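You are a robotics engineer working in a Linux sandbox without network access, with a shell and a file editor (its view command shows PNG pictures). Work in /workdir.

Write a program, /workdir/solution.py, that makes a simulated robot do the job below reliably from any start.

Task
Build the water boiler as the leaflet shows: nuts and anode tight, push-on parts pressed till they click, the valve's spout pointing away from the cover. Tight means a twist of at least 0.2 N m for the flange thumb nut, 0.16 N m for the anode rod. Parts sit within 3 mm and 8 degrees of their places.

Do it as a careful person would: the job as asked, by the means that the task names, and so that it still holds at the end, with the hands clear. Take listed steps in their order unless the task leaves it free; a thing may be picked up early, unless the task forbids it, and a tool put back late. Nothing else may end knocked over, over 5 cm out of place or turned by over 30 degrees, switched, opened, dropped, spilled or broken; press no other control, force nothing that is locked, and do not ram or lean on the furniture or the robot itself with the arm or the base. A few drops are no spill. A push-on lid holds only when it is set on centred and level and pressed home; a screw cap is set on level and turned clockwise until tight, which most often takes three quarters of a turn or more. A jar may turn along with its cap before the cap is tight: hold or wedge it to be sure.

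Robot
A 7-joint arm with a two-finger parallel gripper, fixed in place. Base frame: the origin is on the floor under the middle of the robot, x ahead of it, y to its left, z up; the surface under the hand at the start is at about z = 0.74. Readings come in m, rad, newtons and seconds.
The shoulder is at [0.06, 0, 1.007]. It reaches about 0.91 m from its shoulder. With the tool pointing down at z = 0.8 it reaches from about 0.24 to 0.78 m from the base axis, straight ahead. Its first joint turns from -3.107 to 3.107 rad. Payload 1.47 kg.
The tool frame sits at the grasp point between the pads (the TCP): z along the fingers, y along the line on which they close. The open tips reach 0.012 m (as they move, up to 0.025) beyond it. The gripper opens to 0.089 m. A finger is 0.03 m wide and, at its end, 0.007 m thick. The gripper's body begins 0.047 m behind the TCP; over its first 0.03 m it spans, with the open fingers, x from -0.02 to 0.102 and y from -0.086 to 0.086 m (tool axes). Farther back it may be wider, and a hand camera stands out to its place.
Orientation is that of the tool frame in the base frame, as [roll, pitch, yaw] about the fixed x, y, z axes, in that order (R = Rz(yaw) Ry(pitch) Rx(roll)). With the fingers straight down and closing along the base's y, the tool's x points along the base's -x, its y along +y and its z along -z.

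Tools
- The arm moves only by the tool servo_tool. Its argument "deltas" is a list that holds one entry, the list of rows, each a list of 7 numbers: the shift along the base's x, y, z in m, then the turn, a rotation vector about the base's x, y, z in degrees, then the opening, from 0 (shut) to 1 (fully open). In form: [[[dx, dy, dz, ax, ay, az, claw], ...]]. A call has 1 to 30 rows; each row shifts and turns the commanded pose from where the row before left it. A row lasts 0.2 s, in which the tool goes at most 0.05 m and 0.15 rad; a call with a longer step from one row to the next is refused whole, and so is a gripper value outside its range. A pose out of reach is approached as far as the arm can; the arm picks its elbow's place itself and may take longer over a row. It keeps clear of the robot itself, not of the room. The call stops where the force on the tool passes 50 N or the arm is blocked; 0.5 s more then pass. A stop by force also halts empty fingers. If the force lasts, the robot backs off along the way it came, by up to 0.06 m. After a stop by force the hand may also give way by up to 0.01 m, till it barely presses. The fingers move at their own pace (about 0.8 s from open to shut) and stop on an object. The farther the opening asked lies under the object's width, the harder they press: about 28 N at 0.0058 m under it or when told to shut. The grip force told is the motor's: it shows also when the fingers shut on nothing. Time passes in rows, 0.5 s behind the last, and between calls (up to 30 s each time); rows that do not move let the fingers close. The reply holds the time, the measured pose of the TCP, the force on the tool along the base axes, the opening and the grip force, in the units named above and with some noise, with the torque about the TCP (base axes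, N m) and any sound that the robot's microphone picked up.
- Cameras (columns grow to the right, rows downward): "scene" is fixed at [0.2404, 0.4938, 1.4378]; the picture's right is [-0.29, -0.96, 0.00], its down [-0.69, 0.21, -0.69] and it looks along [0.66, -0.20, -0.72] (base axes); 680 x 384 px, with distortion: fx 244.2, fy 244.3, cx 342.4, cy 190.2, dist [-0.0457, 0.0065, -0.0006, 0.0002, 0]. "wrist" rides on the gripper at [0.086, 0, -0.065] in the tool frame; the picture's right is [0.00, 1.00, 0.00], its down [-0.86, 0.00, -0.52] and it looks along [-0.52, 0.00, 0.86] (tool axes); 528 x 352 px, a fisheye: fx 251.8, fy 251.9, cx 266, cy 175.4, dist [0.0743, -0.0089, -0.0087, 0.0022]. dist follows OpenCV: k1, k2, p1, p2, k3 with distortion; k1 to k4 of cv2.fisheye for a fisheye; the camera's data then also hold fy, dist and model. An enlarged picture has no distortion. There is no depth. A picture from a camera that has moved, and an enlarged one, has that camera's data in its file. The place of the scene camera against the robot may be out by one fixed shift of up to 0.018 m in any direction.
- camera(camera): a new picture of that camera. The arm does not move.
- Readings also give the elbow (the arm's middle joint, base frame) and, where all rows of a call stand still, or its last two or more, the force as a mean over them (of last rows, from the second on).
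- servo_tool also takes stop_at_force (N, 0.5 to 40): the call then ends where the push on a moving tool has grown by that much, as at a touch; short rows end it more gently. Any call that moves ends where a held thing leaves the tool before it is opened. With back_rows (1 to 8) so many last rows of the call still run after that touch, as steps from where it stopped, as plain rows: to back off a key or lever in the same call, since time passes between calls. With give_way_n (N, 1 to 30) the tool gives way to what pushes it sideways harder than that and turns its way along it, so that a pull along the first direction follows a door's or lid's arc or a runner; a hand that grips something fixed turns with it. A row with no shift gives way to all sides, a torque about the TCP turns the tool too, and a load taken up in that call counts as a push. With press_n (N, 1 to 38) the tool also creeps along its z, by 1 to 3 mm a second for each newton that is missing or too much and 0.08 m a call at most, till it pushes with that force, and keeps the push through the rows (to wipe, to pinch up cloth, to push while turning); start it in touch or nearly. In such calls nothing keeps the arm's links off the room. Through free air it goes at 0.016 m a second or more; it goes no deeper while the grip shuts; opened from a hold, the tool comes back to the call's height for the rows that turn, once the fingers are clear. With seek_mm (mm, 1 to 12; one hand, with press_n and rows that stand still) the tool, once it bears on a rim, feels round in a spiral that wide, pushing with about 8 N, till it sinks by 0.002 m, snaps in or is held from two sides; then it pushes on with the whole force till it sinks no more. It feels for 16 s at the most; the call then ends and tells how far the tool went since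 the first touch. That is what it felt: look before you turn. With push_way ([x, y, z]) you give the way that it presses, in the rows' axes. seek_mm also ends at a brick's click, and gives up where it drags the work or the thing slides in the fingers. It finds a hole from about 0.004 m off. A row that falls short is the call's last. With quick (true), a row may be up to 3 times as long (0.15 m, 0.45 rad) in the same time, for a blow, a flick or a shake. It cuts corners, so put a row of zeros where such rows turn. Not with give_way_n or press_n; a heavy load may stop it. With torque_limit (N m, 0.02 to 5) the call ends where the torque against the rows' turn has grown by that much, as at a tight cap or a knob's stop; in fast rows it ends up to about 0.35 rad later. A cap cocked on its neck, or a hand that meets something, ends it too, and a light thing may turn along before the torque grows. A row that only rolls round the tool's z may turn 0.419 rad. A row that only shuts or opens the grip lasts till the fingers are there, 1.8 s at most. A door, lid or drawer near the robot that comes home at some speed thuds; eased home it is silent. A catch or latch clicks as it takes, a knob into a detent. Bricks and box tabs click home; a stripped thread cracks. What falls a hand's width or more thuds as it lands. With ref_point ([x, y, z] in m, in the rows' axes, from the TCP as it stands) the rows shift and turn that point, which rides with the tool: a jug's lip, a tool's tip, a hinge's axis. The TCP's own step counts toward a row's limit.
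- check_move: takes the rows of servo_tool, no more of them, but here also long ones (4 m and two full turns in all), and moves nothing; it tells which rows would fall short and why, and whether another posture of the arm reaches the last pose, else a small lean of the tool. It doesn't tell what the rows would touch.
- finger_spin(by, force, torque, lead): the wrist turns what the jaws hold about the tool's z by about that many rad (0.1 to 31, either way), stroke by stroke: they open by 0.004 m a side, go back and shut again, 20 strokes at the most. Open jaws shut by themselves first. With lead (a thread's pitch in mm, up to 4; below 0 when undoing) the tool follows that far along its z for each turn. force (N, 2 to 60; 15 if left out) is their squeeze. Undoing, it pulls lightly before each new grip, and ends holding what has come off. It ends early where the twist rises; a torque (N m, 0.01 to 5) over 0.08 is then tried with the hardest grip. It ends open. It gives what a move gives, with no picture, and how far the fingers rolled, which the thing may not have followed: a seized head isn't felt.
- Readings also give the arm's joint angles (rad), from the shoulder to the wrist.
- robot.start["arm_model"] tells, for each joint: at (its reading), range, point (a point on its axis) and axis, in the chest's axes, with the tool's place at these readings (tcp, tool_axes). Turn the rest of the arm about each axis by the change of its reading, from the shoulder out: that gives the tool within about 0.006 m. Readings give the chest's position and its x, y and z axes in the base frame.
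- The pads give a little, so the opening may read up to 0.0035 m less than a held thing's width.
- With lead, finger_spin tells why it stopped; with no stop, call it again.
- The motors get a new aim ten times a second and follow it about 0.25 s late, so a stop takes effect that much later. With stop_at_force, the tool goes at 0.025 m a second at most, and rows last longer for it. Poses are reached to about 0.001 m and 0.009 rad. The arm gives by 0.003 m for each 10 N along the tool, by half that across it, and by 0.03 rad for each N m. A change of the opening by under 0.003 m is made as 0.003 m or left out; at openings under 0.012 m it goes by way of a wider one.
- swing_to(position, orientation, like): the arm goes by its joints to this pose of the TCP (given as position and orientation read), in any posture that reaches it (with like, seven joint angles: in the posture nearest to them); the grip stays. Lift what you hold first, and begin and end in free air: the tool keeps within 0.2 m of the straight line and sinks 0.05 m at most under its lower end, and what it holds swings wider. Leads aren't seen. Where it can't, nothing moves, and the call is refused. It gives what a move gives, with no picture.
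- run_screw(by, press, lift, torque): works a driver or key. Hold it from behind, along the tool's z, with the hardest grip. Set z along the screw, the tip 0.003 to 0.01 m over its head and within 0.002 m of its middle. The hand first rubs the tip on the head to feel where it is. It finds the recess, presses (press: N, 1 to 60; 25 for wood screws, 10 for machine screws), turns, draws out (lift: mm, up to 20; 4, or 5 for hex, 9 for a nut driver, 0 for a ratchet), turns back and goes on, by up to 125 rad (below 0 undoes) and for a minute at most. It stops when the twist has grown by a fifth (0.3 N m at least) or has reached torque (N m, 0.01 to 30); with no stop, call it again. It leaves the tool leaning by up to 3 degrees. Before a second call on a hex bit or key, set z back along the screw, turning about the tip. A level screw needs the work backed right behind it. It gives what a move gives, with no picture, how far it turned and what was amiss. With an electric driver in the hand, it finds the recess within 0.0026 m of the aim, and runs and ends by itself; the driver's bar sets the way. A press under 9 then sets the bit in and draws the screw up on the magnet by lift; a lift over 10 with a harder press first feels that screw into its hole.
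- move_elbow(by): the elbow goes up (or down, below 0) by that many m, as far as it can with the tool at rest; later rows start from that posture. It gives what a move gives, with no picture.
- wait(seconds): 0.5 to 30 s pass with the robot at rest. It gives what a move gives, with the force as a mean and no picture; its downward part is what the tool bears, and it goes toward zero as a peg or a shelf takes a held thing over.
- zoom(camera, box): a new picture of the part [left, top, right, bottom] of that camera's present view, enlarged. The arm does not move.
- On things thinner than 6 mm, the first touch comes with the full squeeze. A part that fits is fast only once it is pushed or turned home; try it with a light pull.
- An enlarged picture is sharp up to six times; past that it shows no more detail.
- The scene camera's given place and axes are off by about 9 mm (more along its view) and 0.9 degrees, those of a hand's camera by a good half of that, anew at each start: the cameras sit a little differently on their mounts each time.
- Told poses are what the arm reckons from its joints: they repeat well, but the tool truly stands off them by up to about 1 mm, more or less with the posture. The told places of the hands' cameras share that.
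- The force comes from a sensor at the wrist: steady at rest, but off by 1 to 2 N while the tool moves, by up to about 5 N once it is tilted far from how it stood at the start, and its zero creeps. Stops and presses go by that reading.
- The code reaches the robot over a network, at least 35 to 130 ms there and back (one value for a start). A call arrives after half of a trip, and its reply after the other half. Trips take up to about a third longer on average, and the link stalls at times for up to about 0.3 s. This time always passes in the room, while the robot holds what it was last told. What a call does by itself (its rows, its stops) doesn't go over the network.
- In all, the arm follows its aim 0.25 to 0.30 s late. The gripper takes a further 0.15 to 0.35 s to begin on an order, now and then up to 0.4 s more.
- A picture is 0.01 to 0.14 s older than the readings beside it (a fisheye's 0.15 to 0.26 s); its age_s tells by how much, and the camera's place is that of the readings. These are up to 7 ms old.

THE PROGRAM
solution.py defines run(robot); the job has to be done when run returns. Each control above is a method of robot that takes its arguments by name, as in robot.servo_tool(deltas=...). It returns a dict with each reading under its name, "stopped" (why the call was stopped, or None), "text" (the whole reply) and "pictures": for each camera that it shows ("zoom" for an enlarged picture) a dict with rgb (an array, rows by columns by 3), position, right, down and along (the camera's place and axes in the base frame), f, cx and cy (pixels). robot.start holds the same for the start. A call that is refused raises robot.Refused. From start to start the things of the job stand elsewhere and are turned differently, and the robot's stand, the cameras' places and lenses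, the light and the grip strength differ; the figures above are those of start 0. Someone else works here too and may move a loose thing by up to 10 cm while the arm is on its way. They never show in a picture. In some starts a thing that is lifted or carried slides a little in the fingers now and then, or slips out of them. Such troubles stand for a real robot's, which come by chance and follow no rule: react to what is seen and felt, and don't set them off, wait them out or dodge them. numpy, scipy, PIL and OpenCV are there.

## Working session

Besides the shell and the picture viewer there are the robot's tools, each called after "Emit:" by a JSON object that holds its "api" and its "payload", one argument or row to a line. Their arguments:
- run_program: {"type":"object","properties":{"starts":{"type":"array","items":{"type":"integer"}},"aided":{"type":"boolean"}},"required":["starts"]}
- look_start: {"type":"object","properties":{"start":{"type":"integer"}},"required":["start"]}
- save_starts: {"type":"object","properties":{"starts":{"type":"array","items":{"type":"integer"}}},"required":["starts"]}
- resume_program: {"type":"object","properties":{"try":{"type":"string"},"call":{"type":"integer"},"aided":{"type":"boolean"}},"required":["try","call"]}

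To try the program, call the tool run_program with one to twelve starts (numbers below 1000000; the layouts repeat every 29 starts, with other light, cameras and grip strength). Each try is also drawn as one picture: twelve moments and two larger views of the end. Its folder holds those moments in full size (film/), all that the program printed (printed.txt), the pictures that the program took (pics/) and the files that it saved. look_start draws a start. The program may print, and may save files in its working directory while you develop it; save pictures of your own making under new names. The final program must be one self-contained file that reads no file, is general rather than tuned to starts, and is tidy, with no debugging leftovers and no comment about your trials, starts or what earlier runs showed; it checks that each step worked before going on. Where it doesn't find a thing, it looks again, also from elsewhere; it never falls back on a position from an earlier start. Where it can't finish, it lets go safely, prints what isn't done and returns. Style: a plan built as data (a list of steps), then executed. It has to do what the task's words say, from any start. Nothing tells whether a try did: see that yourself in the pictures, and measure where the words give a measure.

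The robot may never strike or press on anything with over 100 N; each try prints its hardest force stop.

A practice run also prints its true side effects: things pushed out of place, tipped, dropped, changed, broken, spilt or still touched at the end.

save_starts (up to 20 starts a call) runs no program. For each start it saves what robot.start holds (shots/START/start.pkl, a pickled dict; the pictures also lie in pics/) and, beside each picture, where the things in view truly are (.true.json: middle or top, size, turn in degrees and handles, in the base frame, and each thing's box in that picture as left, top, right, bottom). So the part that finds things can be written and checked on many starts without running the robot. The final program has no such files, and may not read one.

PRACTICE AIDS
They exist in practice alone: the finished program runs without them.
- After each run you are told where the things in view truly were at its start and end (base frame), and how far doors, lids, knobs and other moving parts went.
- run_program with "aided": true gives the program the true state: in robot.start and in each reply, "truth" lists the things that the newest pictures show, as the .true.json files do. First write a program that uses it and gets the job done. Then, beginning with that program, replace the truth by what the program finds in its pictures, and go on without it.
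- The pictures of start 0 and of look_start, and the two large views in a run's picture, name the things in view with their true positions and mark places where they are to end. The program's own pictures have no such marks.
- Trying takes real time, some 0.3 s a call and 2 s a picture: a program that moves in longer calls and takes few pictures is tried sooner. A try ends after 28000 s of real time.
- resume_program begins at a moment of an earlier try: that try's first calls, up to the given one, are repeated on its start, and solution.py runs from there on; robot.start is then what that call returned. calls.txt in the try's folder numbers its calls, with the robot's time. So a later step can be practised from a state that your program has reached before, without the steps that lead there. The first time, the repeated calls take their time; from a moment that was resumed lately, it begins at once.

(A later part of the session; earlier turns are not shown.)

```bash
cd /workdir && cat src/00_head.py src/40_arm.py
```

```text
"""Builds the water boiler of the leaflet with a 7-joint arm, a gripper and its wrist camera.

Things are found by their colours, measured by fitting their shapes to the edges in the
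pictures, and measured again in the fingers before they are put in their places.
Poses are 4 x 4 matrices in metres; the sizes of shapes are written in millimetres.
"""
import copy
import functools
import itertools
from dataclasses import dataclass, field

import cv2
import numpy as np
from scipy import ndimage
from scipy.optimize import least_squares
from scipy.spatial.transform import Rotation

MM = 0.001
DEG = np.pi / 180
UP = np.array([0.0, 0.0, 1.0])
TABLE_Z = 0.74


class Trouble(Exception):
    """A step did not go as planned."""


# ---------------------------------------------------------------- poses

def unit(v):
    v = np.asarray(v, float)
    return v / (np.linalg.norm(v, axis=-1, keepdims=True) + 1e-12)


def norm(v):
    return np.linalg.norm(v, axis=-1)


def wrap(angle):
    return (angle + np.pi) % (2 * np.pi) - np.pi


def heading(v):
    return np.arctan2(v[1], v[0])


def level(angle):
    """The level unit vector with this heading."""
    return np.array([np.cos(angle), np.sin(angle), 0.0])


def pose_of(position=(0, 0, 0), rotation=None):
    pose = np.eye(4)
    pose[:3, 3] = position
    if rotation is not None:
        pose[:3, :3] = rotation
    return pose


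def shift(x=0.0, y=0.0, z=0.0):
    return pose_of((x, y, z))


def turn(x=0.0, y=0.0, z=0.0):
    return pose_of(rotation=cv2.Rodrigues(np.array([x, y, z], float))[0])


def turn_about(point, rotation_vector):
    return shift(*point) @ turn(*rotation_vector) @ shift(*-np.asarray(point))


def inverse(pose):
    return pose_of(-pose[:3, :3].T @ pose[:3, 3], pose[:3, :3].T)


def apply(pose, points):
    return np.asarray(points) @ pose[:3, :3].T + pose[:3, 3]


def turn_between(start, end):
    """The rotation vector, in the base frame, that turns one pose into the other."""
    return Rotation.from_matrix(end[:3, :3] @ start[:3, :3].T).as_rotvec()


def angle_between(a, b):
    return np.arccos(np.clip(unit(a) @ unit(b), -1, 1))


def swing_onto(a, b):
    """The smallest rotation vector that takes direction a to direction b."""
    return unit(np.cross(a, b)) * angle_between(a, b)


def tilt(pose):
    """The angle of the pose's axis from upright."""
    return angle_between(pose[:3, 2], UP)


def summit(points):
    """The middle of the highest points."""
    return points[points[:, 2] > points[:, 2].max() - MM].mean(0)


def standing_at(x, y, z=TABLE_Z, yaw=0.0):
    return shift(x, y, z) @ turn(z=yaw)


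# ---------------------------------------------------------------- the arm

FULL_OPENING = 0.0887
MAST = np.array([-0.11, 0.17])
WRIST = np.array([0, 0, -0.247])
FOREARM = np.array([(0, 45), (0, -47), (40, -47), (80, -42), (60, 0), (130, -20), (120, 0), (180, 0), (240, 0)]) * MM
STILL = np.zeros(6)
GIVE = np.array([0.2, 0.2, 0.45]) * MM   # how far the arm yields to a newton


def hand_down(yaw, lean=0.0):
    """The tool pointing down with its camera toward yaw; lean swings the fingers to the camera's side."""
    return turn(z=yaw) @ turn(x=np.pi) @ turn(y=lean)


class Kinematics:
    """The arm's joints, kept with the elbow up and with little twist in the upper arm and forearm."""

    TWIST = np.array([0, 0, 1, 0, 0.25, 0, 0])

    def __init__(self, start):
        model, chest = start["arm_model"], np.array(start["chest position"])
        self.reading, self.limits = np.array(model["at"]), np.array(model["range"])
        self.points, self.axes = np.array(model["point"]) + chest, unit(model["axis"])
        self.tool = pose_of(np.array(model["tcp"]) + chest, Rotation.from_matrix(np.array(model["tool_axes"]).T).as_matrix())
        self.shoulder = self.points[0]
        self.limits[3, 1] += 0.08   # the elbow needs less to spare where it folds
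        self.limits[0, 1] = 1.9     # beyond this the shoulder meets the mast

    def forward(self, joints):
        """The tool's pose, and a point and the axis of each joint."""
        turns = Rotation.from_rotvec(self.axes * (joints - self.reading)[:, None]).as_matrix()
        rotation, offset, points, axes = np.eye(3), np.zeros(3), np.empty((7, 3)), np.empty((7, 3))
        for k in range(7):
            points[k], axes[k] = rotation @ self.points[k] + offset, rotation @ self.axes[k]
            rotation = rotation @ turns[k]
            offset = points[k] - rotation @ self.points[k]
        return pose_of(offset, rotation) @ self.tool, points, axes

    def lag(self, joints, pose):
        """How far the tool is from a pose, and how it moves with each joint."""
        reached, points, axes = self.forward(joints)
        return (np.r_[pose[:3, 3] - reached[:3, 3], 0.3 * turn_between(reached, pose)],
                np.vstack([np.cross(axes, reached[:3, 3] - points).T, 0.3 * axes.T]))

    def follow(self, joints, pose):
        """The posture in which rows bring the arm to a pose nearby: the joints move as little as they can."""
        for _ in range(2):
            miss, rates = self.lag(joints, pose)
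            step = np.linalg.lstsq(rates, miss, rcond=0.02)[0]
            joints = joints + step / max(1, 2 * np.abs(step).max())
        return joints

    def solve(self, pose, spare=0.12):
        """Joint angles that reach the pose with so many radians to spare, or None."""
        behind = apply(pose, WRIST) - self.shoulder
        if not 0.1 + spare / 3 < norm(behind) < 0.74:
            return None
        joints = np.array([heading(behind), 0.1, 0, 1.5, 0, 1.3, 0])
        joints[6] = heading(self.forward(joints)[0][:3, :3].T @ pose[:3, 0])
        for _ in range(25):
            miss, rates = self.lag(joints, pose)
            if norm(miss) < 2e-4:
                break
            left, gains, right = np.linalg.svd(rates)
            step, idle = right[:6].T @ (left.T @ miss * gains / (gains ** 2 + 1e-4)), right[6]
            step -= 0.6 * idle * (idle @ (self.TWIST * (joints + step))) / (idle @ (self.TWIST * idle) + 0.02)
            joints += step * min(1, 0.5 / np.abs(step).max())
        else:
            return None
        joints[6] = wrap(joints[6])
        room = np.r_[joints - self.limits[:, 0], self.limits[:, 1] - joints, joints[3] - 0.47, joints[5] + 1.32,
                     3 * (norm(self.forward(joints)[1][3, :2] - MAST) - 0.07)]
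        return joints if room.min() > spare else None

    def overreach(self, pose):
        """The level shift that brings a pose well within the length of the arm."""
        behind = apply(pose, WRIST) - self.shoulder
        length = np.hypot(behind @ pose[:3, 2], norm(np.cross(behind, pose[:3, 2])) - 0.076)
        return -1.2 * max(length - 0.641, 0) * level(heading(behind))

    def forearm(self, joints):
        """Points on the wrist's housing and the forearm, but for those by the shoulder, which the robot minds itself."""
        _, points, axes = self.forward(joints)
        back = axes[4] * np.sign(axes[4] @ (points[3] - points[4]))
        skin = np.vstack([ball(points[4] + along * back + aside * axes[5], 0.05) for along, aside in FOREARM])
        return skin[norm(skin[:, :2] - self.shoulder[:2]) > 0.11]


class Arm:
    """The robot's controls, with a record of where the tool is and where it is aimed."""

    def __init__(self, robot):
        self.robot, self.kinematics = robot, Kinematics(robot.start)
        self.lens = robot.start["pictures"]["wrist"]
        self.clicks, self.tint, self.free_force = 0, np.zeros(3), np.zeros(3)
        self.note(robot.start)
        self.aim, self.doubt = self.pose, 1.0
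        self.opening = min(self.width, FULL_OPENING)
        self.told_mount = self.mount = inverse(self.pose) @ camera_pose(self.lens)

    def note(self, reply):
        self.reply, self.stopped = reply, reply["stopped"]
        self.pose = pose_of(reply["position"], Rotation.from_euler("xyz", reply["orientation"]).as_matrix())
        self.joints, self.width = np.array(reply["joint angles"]), reply["gripper_width"]
        self.force, self.torque = np.array(reply["force"]), np.array(reply["wrist_torque"])
        self.listen(reply)
        if "leant on" in reply["text"]:
            print("The arm has touched something.")

    def listen(self, reply):
        """Counts the parts that have snapped in, less those that have popped out again."""
        heard = "".join(line for line in reply["text"].splitlines() if line.startswith("heard"))
        self.clicks += heard.count("snap") + heard.count("click") - heard.count("pop")

    def call(self, control, **arguments):
        try:
            self.note(getattr(self.robot, control)(**arguments))
        except self.robot.Refused as refusal:
            raise Trouble(f"{control} was refused ({refusal})") from refusal

    def lose_aim(self):
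        """After a touch the robot has set its own aim; take the reading till free moves tell better."""
        self.aim, self.doubt = self.pose, 4.0

    def rows(self, rows, **options):
        claw = float(np.clip(self.opening / FULL_OPENING, 0, 1))
        self.call("servo_tool", deltas=[[[*map(float, row), claw] for row in rows]], **options)

    def move(self, *poses, step=0.025, rest=1, free=True, **options):
        """Moves the tool straight through the poses; returns False if it did not get there."""
        rows, goal = [], poses[-1]
        for last, pose in zip([self.aim, *poses], poses):
            way, rotation = pose[:3, 3] - last[:3, 3], turn_between(last, pose)
            count = int(max(1, np.ceil(norm(way) / step), np.ceil(norm(rotation) / 0.14)))
            rows += [np.r_[way, rotation / DEG] / count] * count
        rows += [STILL] * rest
        for first in range(0, len(rows), 30):
            gripped = self.reply["finger_force"] > 1.5
            self.rows(rows[first:first + 30], **options)
            if self.stopped or "out of reach" in self.reply["text"] or gripped and self.reply["finger_force"] < 0.8:
                break
        if self.stopped or norm(self.pose[:3, 3] - goal[:3, 3]) > 4 * MM or norm(turn_between(self.pose, goal)) > 3 * DEG:
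            self.lose_aim()
            return False
        self.aim = goal
        if free and self.doubt:
            share = self.doubt / (self.doubt + 1)
            self.aim = pose_of(goal[:3, 3] + share * (self.pose[:3, 3] - goal[:3, 3]),
                               (turn(*share * turn_between(goal, self.pose)) @ goal)[:3, :3])
            self.doubt = share
        return True

    def nudge(self, way):
        """Shifts the aim of a tool that bears on something."""
        self.rows([np.r_[way, 0, 0, 0], STILL, STILL])

    def weigh(self):
        """Comes to rest in free air and takes the force there as the zero for what follows."""
        self.rows([STILL, STILL])
        self.free_force = self.force

    @property
    def push(self):
        return self.force - self.free_force

    def relax(self):
        """Gives way till the tool hardly pushes on anything."""
        for _ in range(5):
            if norm(self.push * [1, 1, 0.5]) > 3:
                self.nudge(self.push * GIVE)
        self.lose_aim()

    def swing(self, goal, joints):
        """Goes by the joints to the goal; returns False if that was refused or stopped."""
        angles = Rotation.from_matrix(goal[:3, :3]).as_euler("xyz")
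        try:
            self.call("swing_to", position=goal[:3, 3].tolist(), orientation=angles.tolist(), like=joints.tolist())
        except Trouble:
            return False
        self.aim, self.doubt = goal, 0.0
        if self.stopped or norm(self.pose[:3, 3] - goal[:3, 3]) > 3 * MM:
            self.lose_aim()
        return not self.stopped

    def raise_elbow(self, is_cramped=False):
        """The elbow sinks aside as the hand turns; that matters near the robot's body, and where the forearm has little room."""
        for _ in range(3):
            if abs(self.joints[2]) > (0.15 if is_cramped else 0.3 if self.joints[1] < -0.2 else np.inf):
                self.call("move_elbow", by=0.2)

    def fingers(self, opening):
        self.opening = float(np.clip(opening, 0, FULL_OPENING))
        self.rows([STILL])

    def look(self, points):
        """An enlarged picture of the wrist camera that holds these points."""
        local = apply(inverse(self.pose @ self.mount), points)
        local[:, 2] = np.maximum(local[:, 2], 0.01)
        lens = self.lens
        matrix = np.array([[lens["f"], 0, lens["cx"]], [0, lens["fy"], lens["cy"]], [0, 0, 1]])
        pixels = cv2.fisheye.projectPoints(local[None], np.zeros(3), np.zeros(3), matrix, np.array(lens["dist"], float))[0][0]
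        size = np.array(lens["rgb"].shape[1::-1])
        half = np.minimum(np.maximum(np.ptp(pixels, axis=0) / 2, 45), size / 2)
        centre = np.clip((pixels.min(0) + pixels.max(0)) / 2, half, size - half)
        return self.enlarge([*(centre - half), *(centre + half)])

    def enlarge(self, box):
        reply = self.robot.zoom(camera="wrist", box=[float(side) for side in box])
        self.listen(reply)
        return Picture(reply["pictures"]["zoom"], self.told_mount, self.mount, self.width, self.tint)


def ball(centre, radius, ways=unit([w for w in itertools.product((-1, 0, 1), repeat=3) if any(w)])):
    """Points that stand for a ball."""
    return centre + radius * ways
```

```bash
cd /workdir && cat src/65_scene.py src/70_plan.py
```

```text
# ---------------------------------------------------------------- what is where

STOCK = {"tank": 1, "leaflet": 1, "cover": 1, "element": 1, "rack": 1, "stand": 1, "thermostat": 1, "blue collar": 1,
         "red collar": 1, "anode cap": 1, "anode": 1, "valve": 1, "gasket": 1, "knob": 1, "pipe cap": 1, "lamp": 1,
         "bush": 4, "nut": 4}
PARTS = set(STOCK) - {"tank", "leaflet", "rack", "stand"}
RODS = {"anode", "thermostat"}
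PEGS = RODS | {"lamp"}
SURE, FAIR, FAINT = 0.7, 0.48, 0.3


def is_toppled(kind, pose):
    return kind not in PEGS | {"valve"} and tilt(pose) > 20 * DEG


@dataclass(eq=False)
class Thing:
    """Something on the table. While its trust is zero it is lost, and its pose is where it was last seen."""
    kind: str
    shape: Shape
    pose: np.ndarray = None
    trust: float = 0.0
    disturbed: bool = False                      # whether it may have turned over unseen
    misses: list = field(default_factory=list)   # tool poses at which taking it has failed

    @property
    def middle(self):
        return apply(self.pose, self.shape.middle)

    @property
    def skin(self):
        return apply(self.pose, self.shape.skin)

    @property
    def is_doubtful(self):
        """Whether a look from above is not enough to tell how it lies."""
        return self.kind in PARTS and (self.disturbed or self.trust < SURE or self.kind in RODS or is_toppled(self.kind, self.pose))


@functools.lru_cache(maxsize=100)
def top_of(shape, pose_numbers):
    """The cells under a posed shape, and its heights there."""
    pose = np.reshape(pose_numbers, (4, 4))
    cells = cell_of(apply(pose, shape.skin))
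    window = tuple(slice(low, high + 1) for low, high in zip(cells.min(0), cells.max(0)))
    cells = np.moveaxis(np.mgrid[window], 0, -1)
    return window, shape.from_above(pose, place_of(cells.reshape(-1, 2)))[0].reshape(cells.shape[:2])


class Relief:
    """The heights of all that the hand has to keep clear of, cell by cell."""

    def __init__(self, ground, solids):
        self.heights, self.widened = ground.copy(), {}
        for shape, pose in solids:
            window, heights = top_of(shape, tuple(pose.flat))
            self.heights[window] = np.maximum(self.heights[window], np.rint(heights / MM))

    def room(self, points, margin):
        """How high each point is over all that lies within margin mm of it sideways."""
        if margin not in self.widened:
            size = 2 * round(margin * MM / CELL) + 1
            self.widened[margin] = cv2.dilate(self.heights, cv2.getStructuringElement(cv2.MORPH_ELLIPSE, (size, size)))
        cells = cell_of(points)
        return points[..., 2] - self.widened[margin][cells[..., 0], cells[..., 1]] * MM

    def crowding(self, tool, opening):
        """A cost that is 0 where the hand has ample room and grows to infinity where it would touch."""
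        hand, cost = hand_at(opening), 0.0
        for points, gap, margins in ((hand.fingers, 1.8 * MM, (8, 6, 4, 2)), (hand.rest, 5 * MM, (16, 10, 6, 4))):
            points = apply(tool, points)
            cost += next((c for c, m in zip((0, 0.3, 0.8, 2), margins) if self.room(points, m).min() > gap), np.inf)
        return cost

    def hides(self, point, eye):
        way = eye - point
        return self.room(point + np.outer(np.arange(0.02, norm(way), 0.005), unit(way)), 2).min() < 0


class Scene:
    """The table and the things on it."""

    def __init__(self, shoulder):
        self.shoulder = shoulder
        self.things = [Thing(kind, SHAPES[kind]) for kind, count in STOCK.items() for _ in range(count)]
        self.tank, self.mirages = self.things[0], []   # mirages: points at which a closer look found nothing
        self.inland, self.area, self.ground = None, np.ones(GRID, bool), np.full(GRID, TABLE_Z / MM + 280, np.int16)

    def set_table(self, corners):
        """Takes all that lies well beyond the table's far sides as wall, and the robot's column as a post."""
        table = cells_inside(corners)
        self.inland, self.area = distance_to_zero(table), distance_to_zero(1 - table) < 0.03
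        sides = np.roll(corners, -1, axis=0) - corners
        front = np.abs(((self.shoulder[:2] - corners) * unit(sides)[:, ::-1] * [1, -1]).sum(1)).argmin()
        opened = np.roll(corners, -front, axis=0)
        opened[:2] += unit(opened[1] - opened[2])
        beyond = distance_to_zero(1 - cells_inside(opened))
        self.ground = np.select([beyond > 0.2, beyond > 0], [1500, TABLE_Z / MM + 30], TABLE_Z / MM).astype(np.int16)
        cv2.circle(self.ground, tuple(map(int, cell_of(self.shoulder)[::-1])), round(0.085 / CELL), 1150, -1)

    def of_kind(self, kind):
        return [thing for thing in self.things if thing.kind == kind]

    def solids(self, *but, lost=False):
        return [(t.shape, t.pose) for t in self.things if t.pose is not None and t not in but and (t.trust or lost)]

    def relief(self, *but):
        return Relief(self.ground, self.solids(*but, lost=True))

    def is_taken(self, thing, pose):
        """Whether a known thing fills much of the space that this thing would need."""
        core = apply(pose, thing.shape.middle + 0.8 * (thing.shape.skin[::3] - thing.shape.middle))
        return any((other.shape.distance(other.pose, core) < -MM).mean() > 0.25
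                   for other in self.things if other.trust and {thing.kind, other.kind} != {"element", "stand"})

    def is_worth_a_look(self, point):
        return norm((point - self.shoulder)[:2]) < 1.0 and all(norm(point - mirage) > 0.025 for mirage in self.mirages)

    def offers(self, view, thing, count):
        """Poses at which the pictures show a lost thing, each with its trust, the likeliest first."""
        guesses = [guess for rest in RESTS[thing.kind] for guess in view.guesses(thing, rest, self.area, count)
                   if thing.kind not in PARTS or self.is_worth_a_look(apply(guess[1], thing.shape.middle))]
        slack, best = 3 + min(thing.shape.reach / MM / 20, 7), max([0] + [score for score, _ in guesses])
        fits = [measure(view.pictures, thing, pose, self.solids(), slack) for score, pose in guesses if score > 0.45 * best]
        return sorted(fits, key=lambda fit: 0.2 * is_toppled(thing.kind, fit[0]) - fit[1])

    def search(self, pictures, kinds=STOCK, least=FAIR):
        """Looks for lost things in pictures taken from above; the surest finds are booked first."""
        view, offers = TopView(pictures), {}
        for shape, pose in self.solids():
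            view.explain(shape, pose)
        for choosy, kind in itertools.product((True, False), STOCK):
            lost = [thing for thing in self.of_kind(kind) if kind in kinds and not thing.trust]
            key = kind, len(self.solids())
            if lost and key not in offers:
                offers[key] = self.offers(view, lost[0], len(lost) + 2)
            for pose, trust in offers.get(key, []):
                doubtful = SHAPES[kind].reach < 0.08 and (trust < SURE or is_toppled(kind, pose))
                if lost and trust > least and not (choosy and doubtful) and not self.is_taken(lost[0], pose):
                    lost.sort(key=lambda t: 1 if t.pose is None else norm(t.pose[:3, 3] - pose[:3, 3]))
                    thing = lost.pop(0)
                    thing.pose, thing.trust, thing.disturbed = pose, trust, thing.pose is not None
                    view.explain(thing.shape, pose)

    def refresh(self, pictures):
        """Checks the things in pictures from above, and looks for those that have gone."""
        gone = {}
        for thing in (thing for thing in self.things if thing.trust):
            showing = [p for p in pictures if p.sees(thing.skin[::7], self.solids(thing)).mean() > 0.75]
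            if showing:
                pose, trust = measure(showing, thing, thing.pose, self.solids(thing), 3)
                if trust < max(0.4, 0.7 * thing.trust):
                    gone[thing] = thing.trust
                elif thing.shape.reach < 0.1 or norm(pose[:3, 3] - thing.pose[:3, 3]) > 5 * MM:
                    thing.pose = pose
        for thing in gone:
            thing.trust = 0.0
        self.search(pictures, set(STOCK) - PARTS)
        for thing, trust in gone.items():
            if thing.kind not in PARTS and not thing.trust:   # it has not moved, but something lies on it
                thing.trust = trust
        self.search(pictures, PARTS)

    def surprises(self, pictures, thing):
        return [Surprise(picture, self.solids(thing), self.inland > 0) for picture in pictures]

    def suspect(self, pictures, thing):
        """Books a lost part, with little trust, at the likeliest spot where its colours are not accounted for."""
        spots = [spot for surprise in self.surprises(pictures, thing) for spot in surprise.spots(thing.shape)
                 if self.is_worth_a_look(spot[1])]
        if spots:
            thing.pose, thing.trust = shift(*max(spots, key=lambda spot: spot[0])[1] - thing.shape.middle), 0.1

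    def free_spots(self, thing):
        """Places on the table that are easy to reach and have room all round, the best first."""
        rise = self.relief(thing).heights * MM - TABLE_Z
        room = np.minimum.reduce([distance_to_zero(rise < 0.003), distance_to_zero(rise < 0.05) - 0.035, self.inland - 0.03])
        cells = np.argwhere(room[::10, ::10] > 0.7 * thing.shape.reach + 0.005) * 10
        places = place_of(cells)
        cost = (np.maximum(thing.shape.reach + 0.05 - room[tuple(cells.T)], 0) * 10 + norm(places - thing.middle[:2])
                + np.maximum(np.abs(norm(places - self.shoulder[:2]) - 0.5) - 0.08, 0) * 6)
        spots = []
        for place in places[np.argsort(cost)[:700]]:
            if all(norm(place - spot) > 0.1 for spot in spots):
                spots.append(place)
        return spots[:8]


# ---------------------------------------------------------------- the plan

@dataclass(frozen=True)
class Step:
    """A part and its place on the tank. Heights are those of the part's foot over the tank's, in mm."""
    part: str
    place: tuple
    entry: float      # where the part first meets what takes it
    captive: float    # from where on it cannot fall off any more
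    loose: float      # how far it slides without being fastened
    home: float       # where it ends
    fastening: str = "lay"
    torque: float = 0.0   # N m
    pitch: float = 0.0    # mm
    turns: int = 24       # how many turns about its axis are as good as each other

    def pose(self, height, yaw=0.0):
        return at(*self.place, height) @ turn(z=yaw)

    @property
    def has_spout(self):
        return self.turns == 1

    def has_entered(self, height):
        return height < self.loose + min(5, (self.entry - self.loose) / 2)


PLAN = [
    Step("gasket", FLANGE, 106, 103, 100, 100),
    Step("element", FLANGE, 113, 66, 43, 43, turns=4),
    *[Step("bush", stud, 144, 137, 116, 116) for stud in STUDS],
    *[Step("nut", stud, 144, 139, 135, 128, "screw", torque=0.3, pitch=1.25) for stud in STUDS],
    Step("anode", ANODE_BOSS, 107, 75, 44, 33.5, "screw", torque=0.25, pitch=1.75),
    Step("thermostat", FLANGE, 137.5, 90, 54.5, 53.5, "click"),
    Step("anode cap", ANODE_BOSS, 122.5, 112, 101, 100, "click"),
    Step("cover", FLANGE, 191, 108, 101, 100, "click", turns=4),
    Step("lamp", LAMP_HOLDER, 110, 105, 101, 100.5, "click"),
    Step("knob", FLANGE, 191, 185, 181, 180, "click"),
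    Step("blue collar", COLD_PIPE, 134, 132.5, 100, 100),
    Step("red collar", HOT_PIPE, 134, 132.5, 100, 100),
    Step("pipe cap", HOT_PIPE, 134, 126, 116.5, 115.5, "click"),
    Step("valve", COLD_PIPE, 134, 124, 119, 114, "click", turns=1),
]
HOVER = 22   # mm over the entry, where a part and its place are measured

# The solids that a part is held by, if not its first one.
HANDLES = {"element": [1, 2], "anode": [1], "thermostat": [1], "cover": [1], "lamp": [0, 1], "valve": [0, 1]}
# Height and opening at which the finger tips press on parts that have something standing in their middle.
PRESS_SPOTS = {"thermostat": (0.105, 0.015), "cover": (0.078, 0.02)}
BESIDE_KNOB = (0.0645, 0.058)
RINGS = {"gasket", "bush", "blue collar", "red collar"}   # these fit either way up


def head_of(kind):
    """The topmost solid that a part is held by."""
    return SHAPES[kind].solids[HANDLES.get(kind, [0])[-1]]


# ---------------------------------------------------------------- choosing a grasp

APPROACH, RELEASE_GAP = 0.06, 0.009
PAD_SPOTS = np.array(list(itertools.product((0, 4, -4, 8, -8, 11, -11, 14, -14), (*np.arange(-10.5, 8), 9, 11, 14)))) * MM


@dataclass
class Grasp:
    cost: float
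    grip: np.ndarray     # the part's pose in the tool frame
    target: np.ndarray   # where the part is let go
    width: float
    opening: float


def pinches(kind, pose):
    """The ways to pinch a part: the line of closing, the width, and points that the pads may bear on, 1 mm apart."""
    shape, axis = SHAPES[kind], pose[:3, 2]
    across = unit(np.cross(UP, axis)) if abs(axis[2]) < 0.99 else pose[:3, 0]
    ring = np.array([np.cos(a) * across + np.sin(a) * np.cross(axis, across) for a in np.arange(36) * 10 * DEG])
    if kind == "element" and abs(axis[2]) < 0.6:
        plate = shape.solids[0]
        edge = max((level(k * np.pi / 2) for k in range(4)), key=lambda way: way @ pose[2, :3])
        line = apply(pose @ plate.place, np.outer(plate.half[0] - np.arange(25) * MM, edge))
        yield from ((side * axis, 2 * plate.half[2], line) for side in (-1, 1))
    for solid in (shape.solids[k] for k in HANDLES.get(kind, [0])):
        line = apply(pose, np.outer(np.arange(solid.low + MM / 2, solid.high, MM), UP))
        yield from ((way, 2 * solid.radius, line) for way in ring if abs(way[2]) < 0.51)
        for low, high in {(solid.low, solid.high), (0.0, 2 * shape.middle[2])}:
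            if abs(axis[2]) < 0.3 and high - low < 0.07:
                radius = 0.9 * (solid.radius if low else min(s.radius for s in shape.solids[:2]))
                for skew in (0, 10, -10, 20, -20) if kind == "lamp" and not low else (0,):
                    way = apply(turn(z=skew * DEG), axis)
                    width = np.ptp(apply(pose, shape.skin) @ way) if skew else high - low
                    yield from ((side * way, width, apply(pose, (low + high) / 2 * UP) + radius * ring) for side in (-1, 1))


class GraspPlanner:
    """Finds a grasp with which the hand can both take a thing and let it go at one of the targets."""

    def __init__(self, arm, relief, thing, targets, slant=(-50, 60), headroom=APPROACH):
        """slant holds the least and most lean of the tool at a target, in degrees; below zero the camera is on
        the low side. headroom is the height from which the tool has to come straight down there."""
        self.arm, self.relief, self.thing, self.targets = arm, relief, thing, targets
        self.slant, self.headroom = np.array(slant) * DEG, max(headroom, APPROACH)
        self.strains = {}

    def strain(self, tool, headroom):
        """A cost for the arm's posture at a pose that it comes to from straight above."""
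        key = (headroom, *np.rint(tool[:3, 3] / 0.01), *np.rint(tool[:3, 1:3].ravel() * 20))
        if key not in self.strains:
            solve, self.strains[key] = self.arm.kinematics.solve, np.inf
            low = solve(tool)
            room = 0 if low is None else self.relief.room(self.arm.kinematics.forearm(low), 20).min(initial=1)
            if room > 0.012:
                high = solve(shift(z=headroom) @ tool)
                if high is not None and np.abs(high - low).max() < 1.2:
                    self.strains[key] = (1.5 * (solve(shift(z=max(TABLE_Z + 0.19 - tool[2, 3], 0)) @ tool) is None)
                                         + 0.05 * low[6] ** 2 + Kinematics.TWIST @ low ** 2
                                         + 2 * max(0.9 - low[3], low[3] - 2.7, abs(low[6]) - 2.6, -0.5 - low[5], 0)
                                         + 8 * max(low[0] - 1.55, 0) + 20 * max(0.05 - room, 0))
        return self.strains[key]

    def cost_at(self, part, grip, opening, headroom=APPROACH):
        tool = part @ inverse(grip)
        cost = self.relief.crowding(tool, opening)
        if np.isfinite(cost):
            eye = apply(tool, self.arm.mount[:3, 3]) + 0.05 * UP
            cost += self.strain(tool, headroom) + self.relief.hides(apply(tool, 0.02 * UP), eye)
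        return cost

    def best_target(self, grip, width):
        """The lowest cost of letting go with a grip, and the target that has it."""
        costs = [self.cost_at(target, grip, width + RELEASE_GAP, self.headroom) + 0.002 * k for k, target in enumerate(self.targets)]
        return min(costs), self.targets[np.argmin(costs)]

    def attitudes(self):
        """The tool's turns that are worth trying, each with a first cost."""
        for closing, width, bearing in pinches(self.thing.kind, self.thing.pose):
            down = unit(closing * closing[2] - UP)
            for lean in np.r_[-60:61:10, -15:16:10] * DEG:
                tool = pose_of(bearing.mean(0), np.column_stack([np.cross(closing, down), closing, down])) @ turn(y=lean)
                there = self.targets[0] @ inverse(self.thing.pose) @ tool
                slant = np.arctan2(there[2, 0], -there[2, 2])
                if self.slant[0] - DEG < slant < self.slant[1] + DEG and abs(there[2, 1]) < 0.55:
                    endwise = abs(closing @ self.thing.pose[:3, 2])
                    missed = sum(norm(turn_between(miss, tool)) < 30 * DEG for miss in self.thing.misses)
                    cost = lean ** 2 + 2.5 * abs(slant) + 6 * closing[2] ** 2 + endwise * (31 - 30 * endwise) + 2 * missed
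                    if self.thing.kind == "valve" and tilt(self.thing.pose) < 20 * DEG:
                        cost += 2 * abs(closing @ self.thing.pose[:3, 0])   # the fingers keep well clear of the spout
                    yield cost, tool, width, bearing

    def grips(self, attitude, width, bearing):
        """Grips in one attitude, by where on the pads the part is held, each with a cost; the firmest first."""
        thing, tips = self.thing, np.vstack([hand_at(width).tips, hand_at(width + 0.008).tips])
        origins = np.c_[-PAD_SPOTS[:, 0], np.zeros(len(PAD_SPOTS)), PAD_SPOTS[:, 1] - tip_depth(width)]
        on_pad = apply(inverse(attitude), bearing) - origins[:, None]
        inset = np.minimum(15 * MM - np.abs(on_pad[..., 0]), tip_depth(width) - on_pad[..., 2])
        firmness = np.clip(inset / (4 * MM), 0, 1).sum(1)
        tips = apply(attitude, tips + origins[:, None])
        shut, wide = thing.shape.distance(thing.pose, tips).reshape(len(tips), 2, -1).min(2).T
        good = (firmness > 1.5) & (shut > -0.6 * MM) & (wide > 1.8 * MM)
        for move in (np.eye(4), self.targets[0] @ inverse(thing.pose)):
            good &= self.relief.room(apply(move, tips), 2).min(1) > 1.8 * MM
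        costs = 8 / np.clip(firmness, 0.1, 14) + (PAD_SPOTS[:, 0] / 0.014) ** 2 + 0.1 * np.abs(PAD_SPOTS[:, 1]) / 0.014
        good = [k for k in np.argsort(costs) if good[k]]
        columns = [[k for k in good if PAD_SPOTS[k, 0] == x] for x in set(PAD_SPOTS[good, 0])]
        for k in sorted((k for column in columns for k in column[:7:3]), key=costs.__getitem__):
            yield costs[k], inverse(attitude @ shift(*origins[k])) @ thing.pose

    def spares_part(self, grip, width, opening):
        """Whether the hand meets the part with nothing but its pads, also on its way down to it and up from it."""
        shape, shut, wide = self.thing.shape, hand_at(width), hand_at(opening)
        lifts = np.array([lift * (grip @ inverse(pose))[:3, 2] for pose in (self.thing.pose, self.targets[0])
                          for lift in np.arange(0, 0.02 + shape.reach, 0.012)])[:, None]
        return (shape.distance(grip, shut.fingers).min() > -0.6 * MM and shape.distance(grip, shut.rest).min() > 4 * MM
                and shape.distance(grip, wide.fingers[::3] + lifts).min() > 1.8 * MM
                and shape.distance(grip, wide.rest[::2] + lifts).min() > 4 * MM)

    def best(self):
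        best, found = None, 0
        for first_cost, attitude, width, bearing in sorted(self.attitudes(), key=lambda option: option[0]):
            if best and (first_cost + 0.6 > best.cost or found > 40):
                break
            for grip_cost, grip in self.grips(attitude, width, bearing):
                taking, opening = min((self.cost_at(self.thing.pose, grip, width + gap) + extra, width + gap)
                                      for gap, extra in ((0.016, 0), (0.008, 0.6)))
                cost = first_cost + grip_cost + taking
                if cost >= (best.cost if best else np.inf) or not self.spares_part(grip, width, opening):
                    continue
                leaving, target = self.best_target(grip, width)
                if np.isfinite(leaving):
                    found += 1
                    if not best or cost + leaving < best.cost:
                        best = Grasp(cost + leaving, grip, target, width, opening)
                    break
        return best
```

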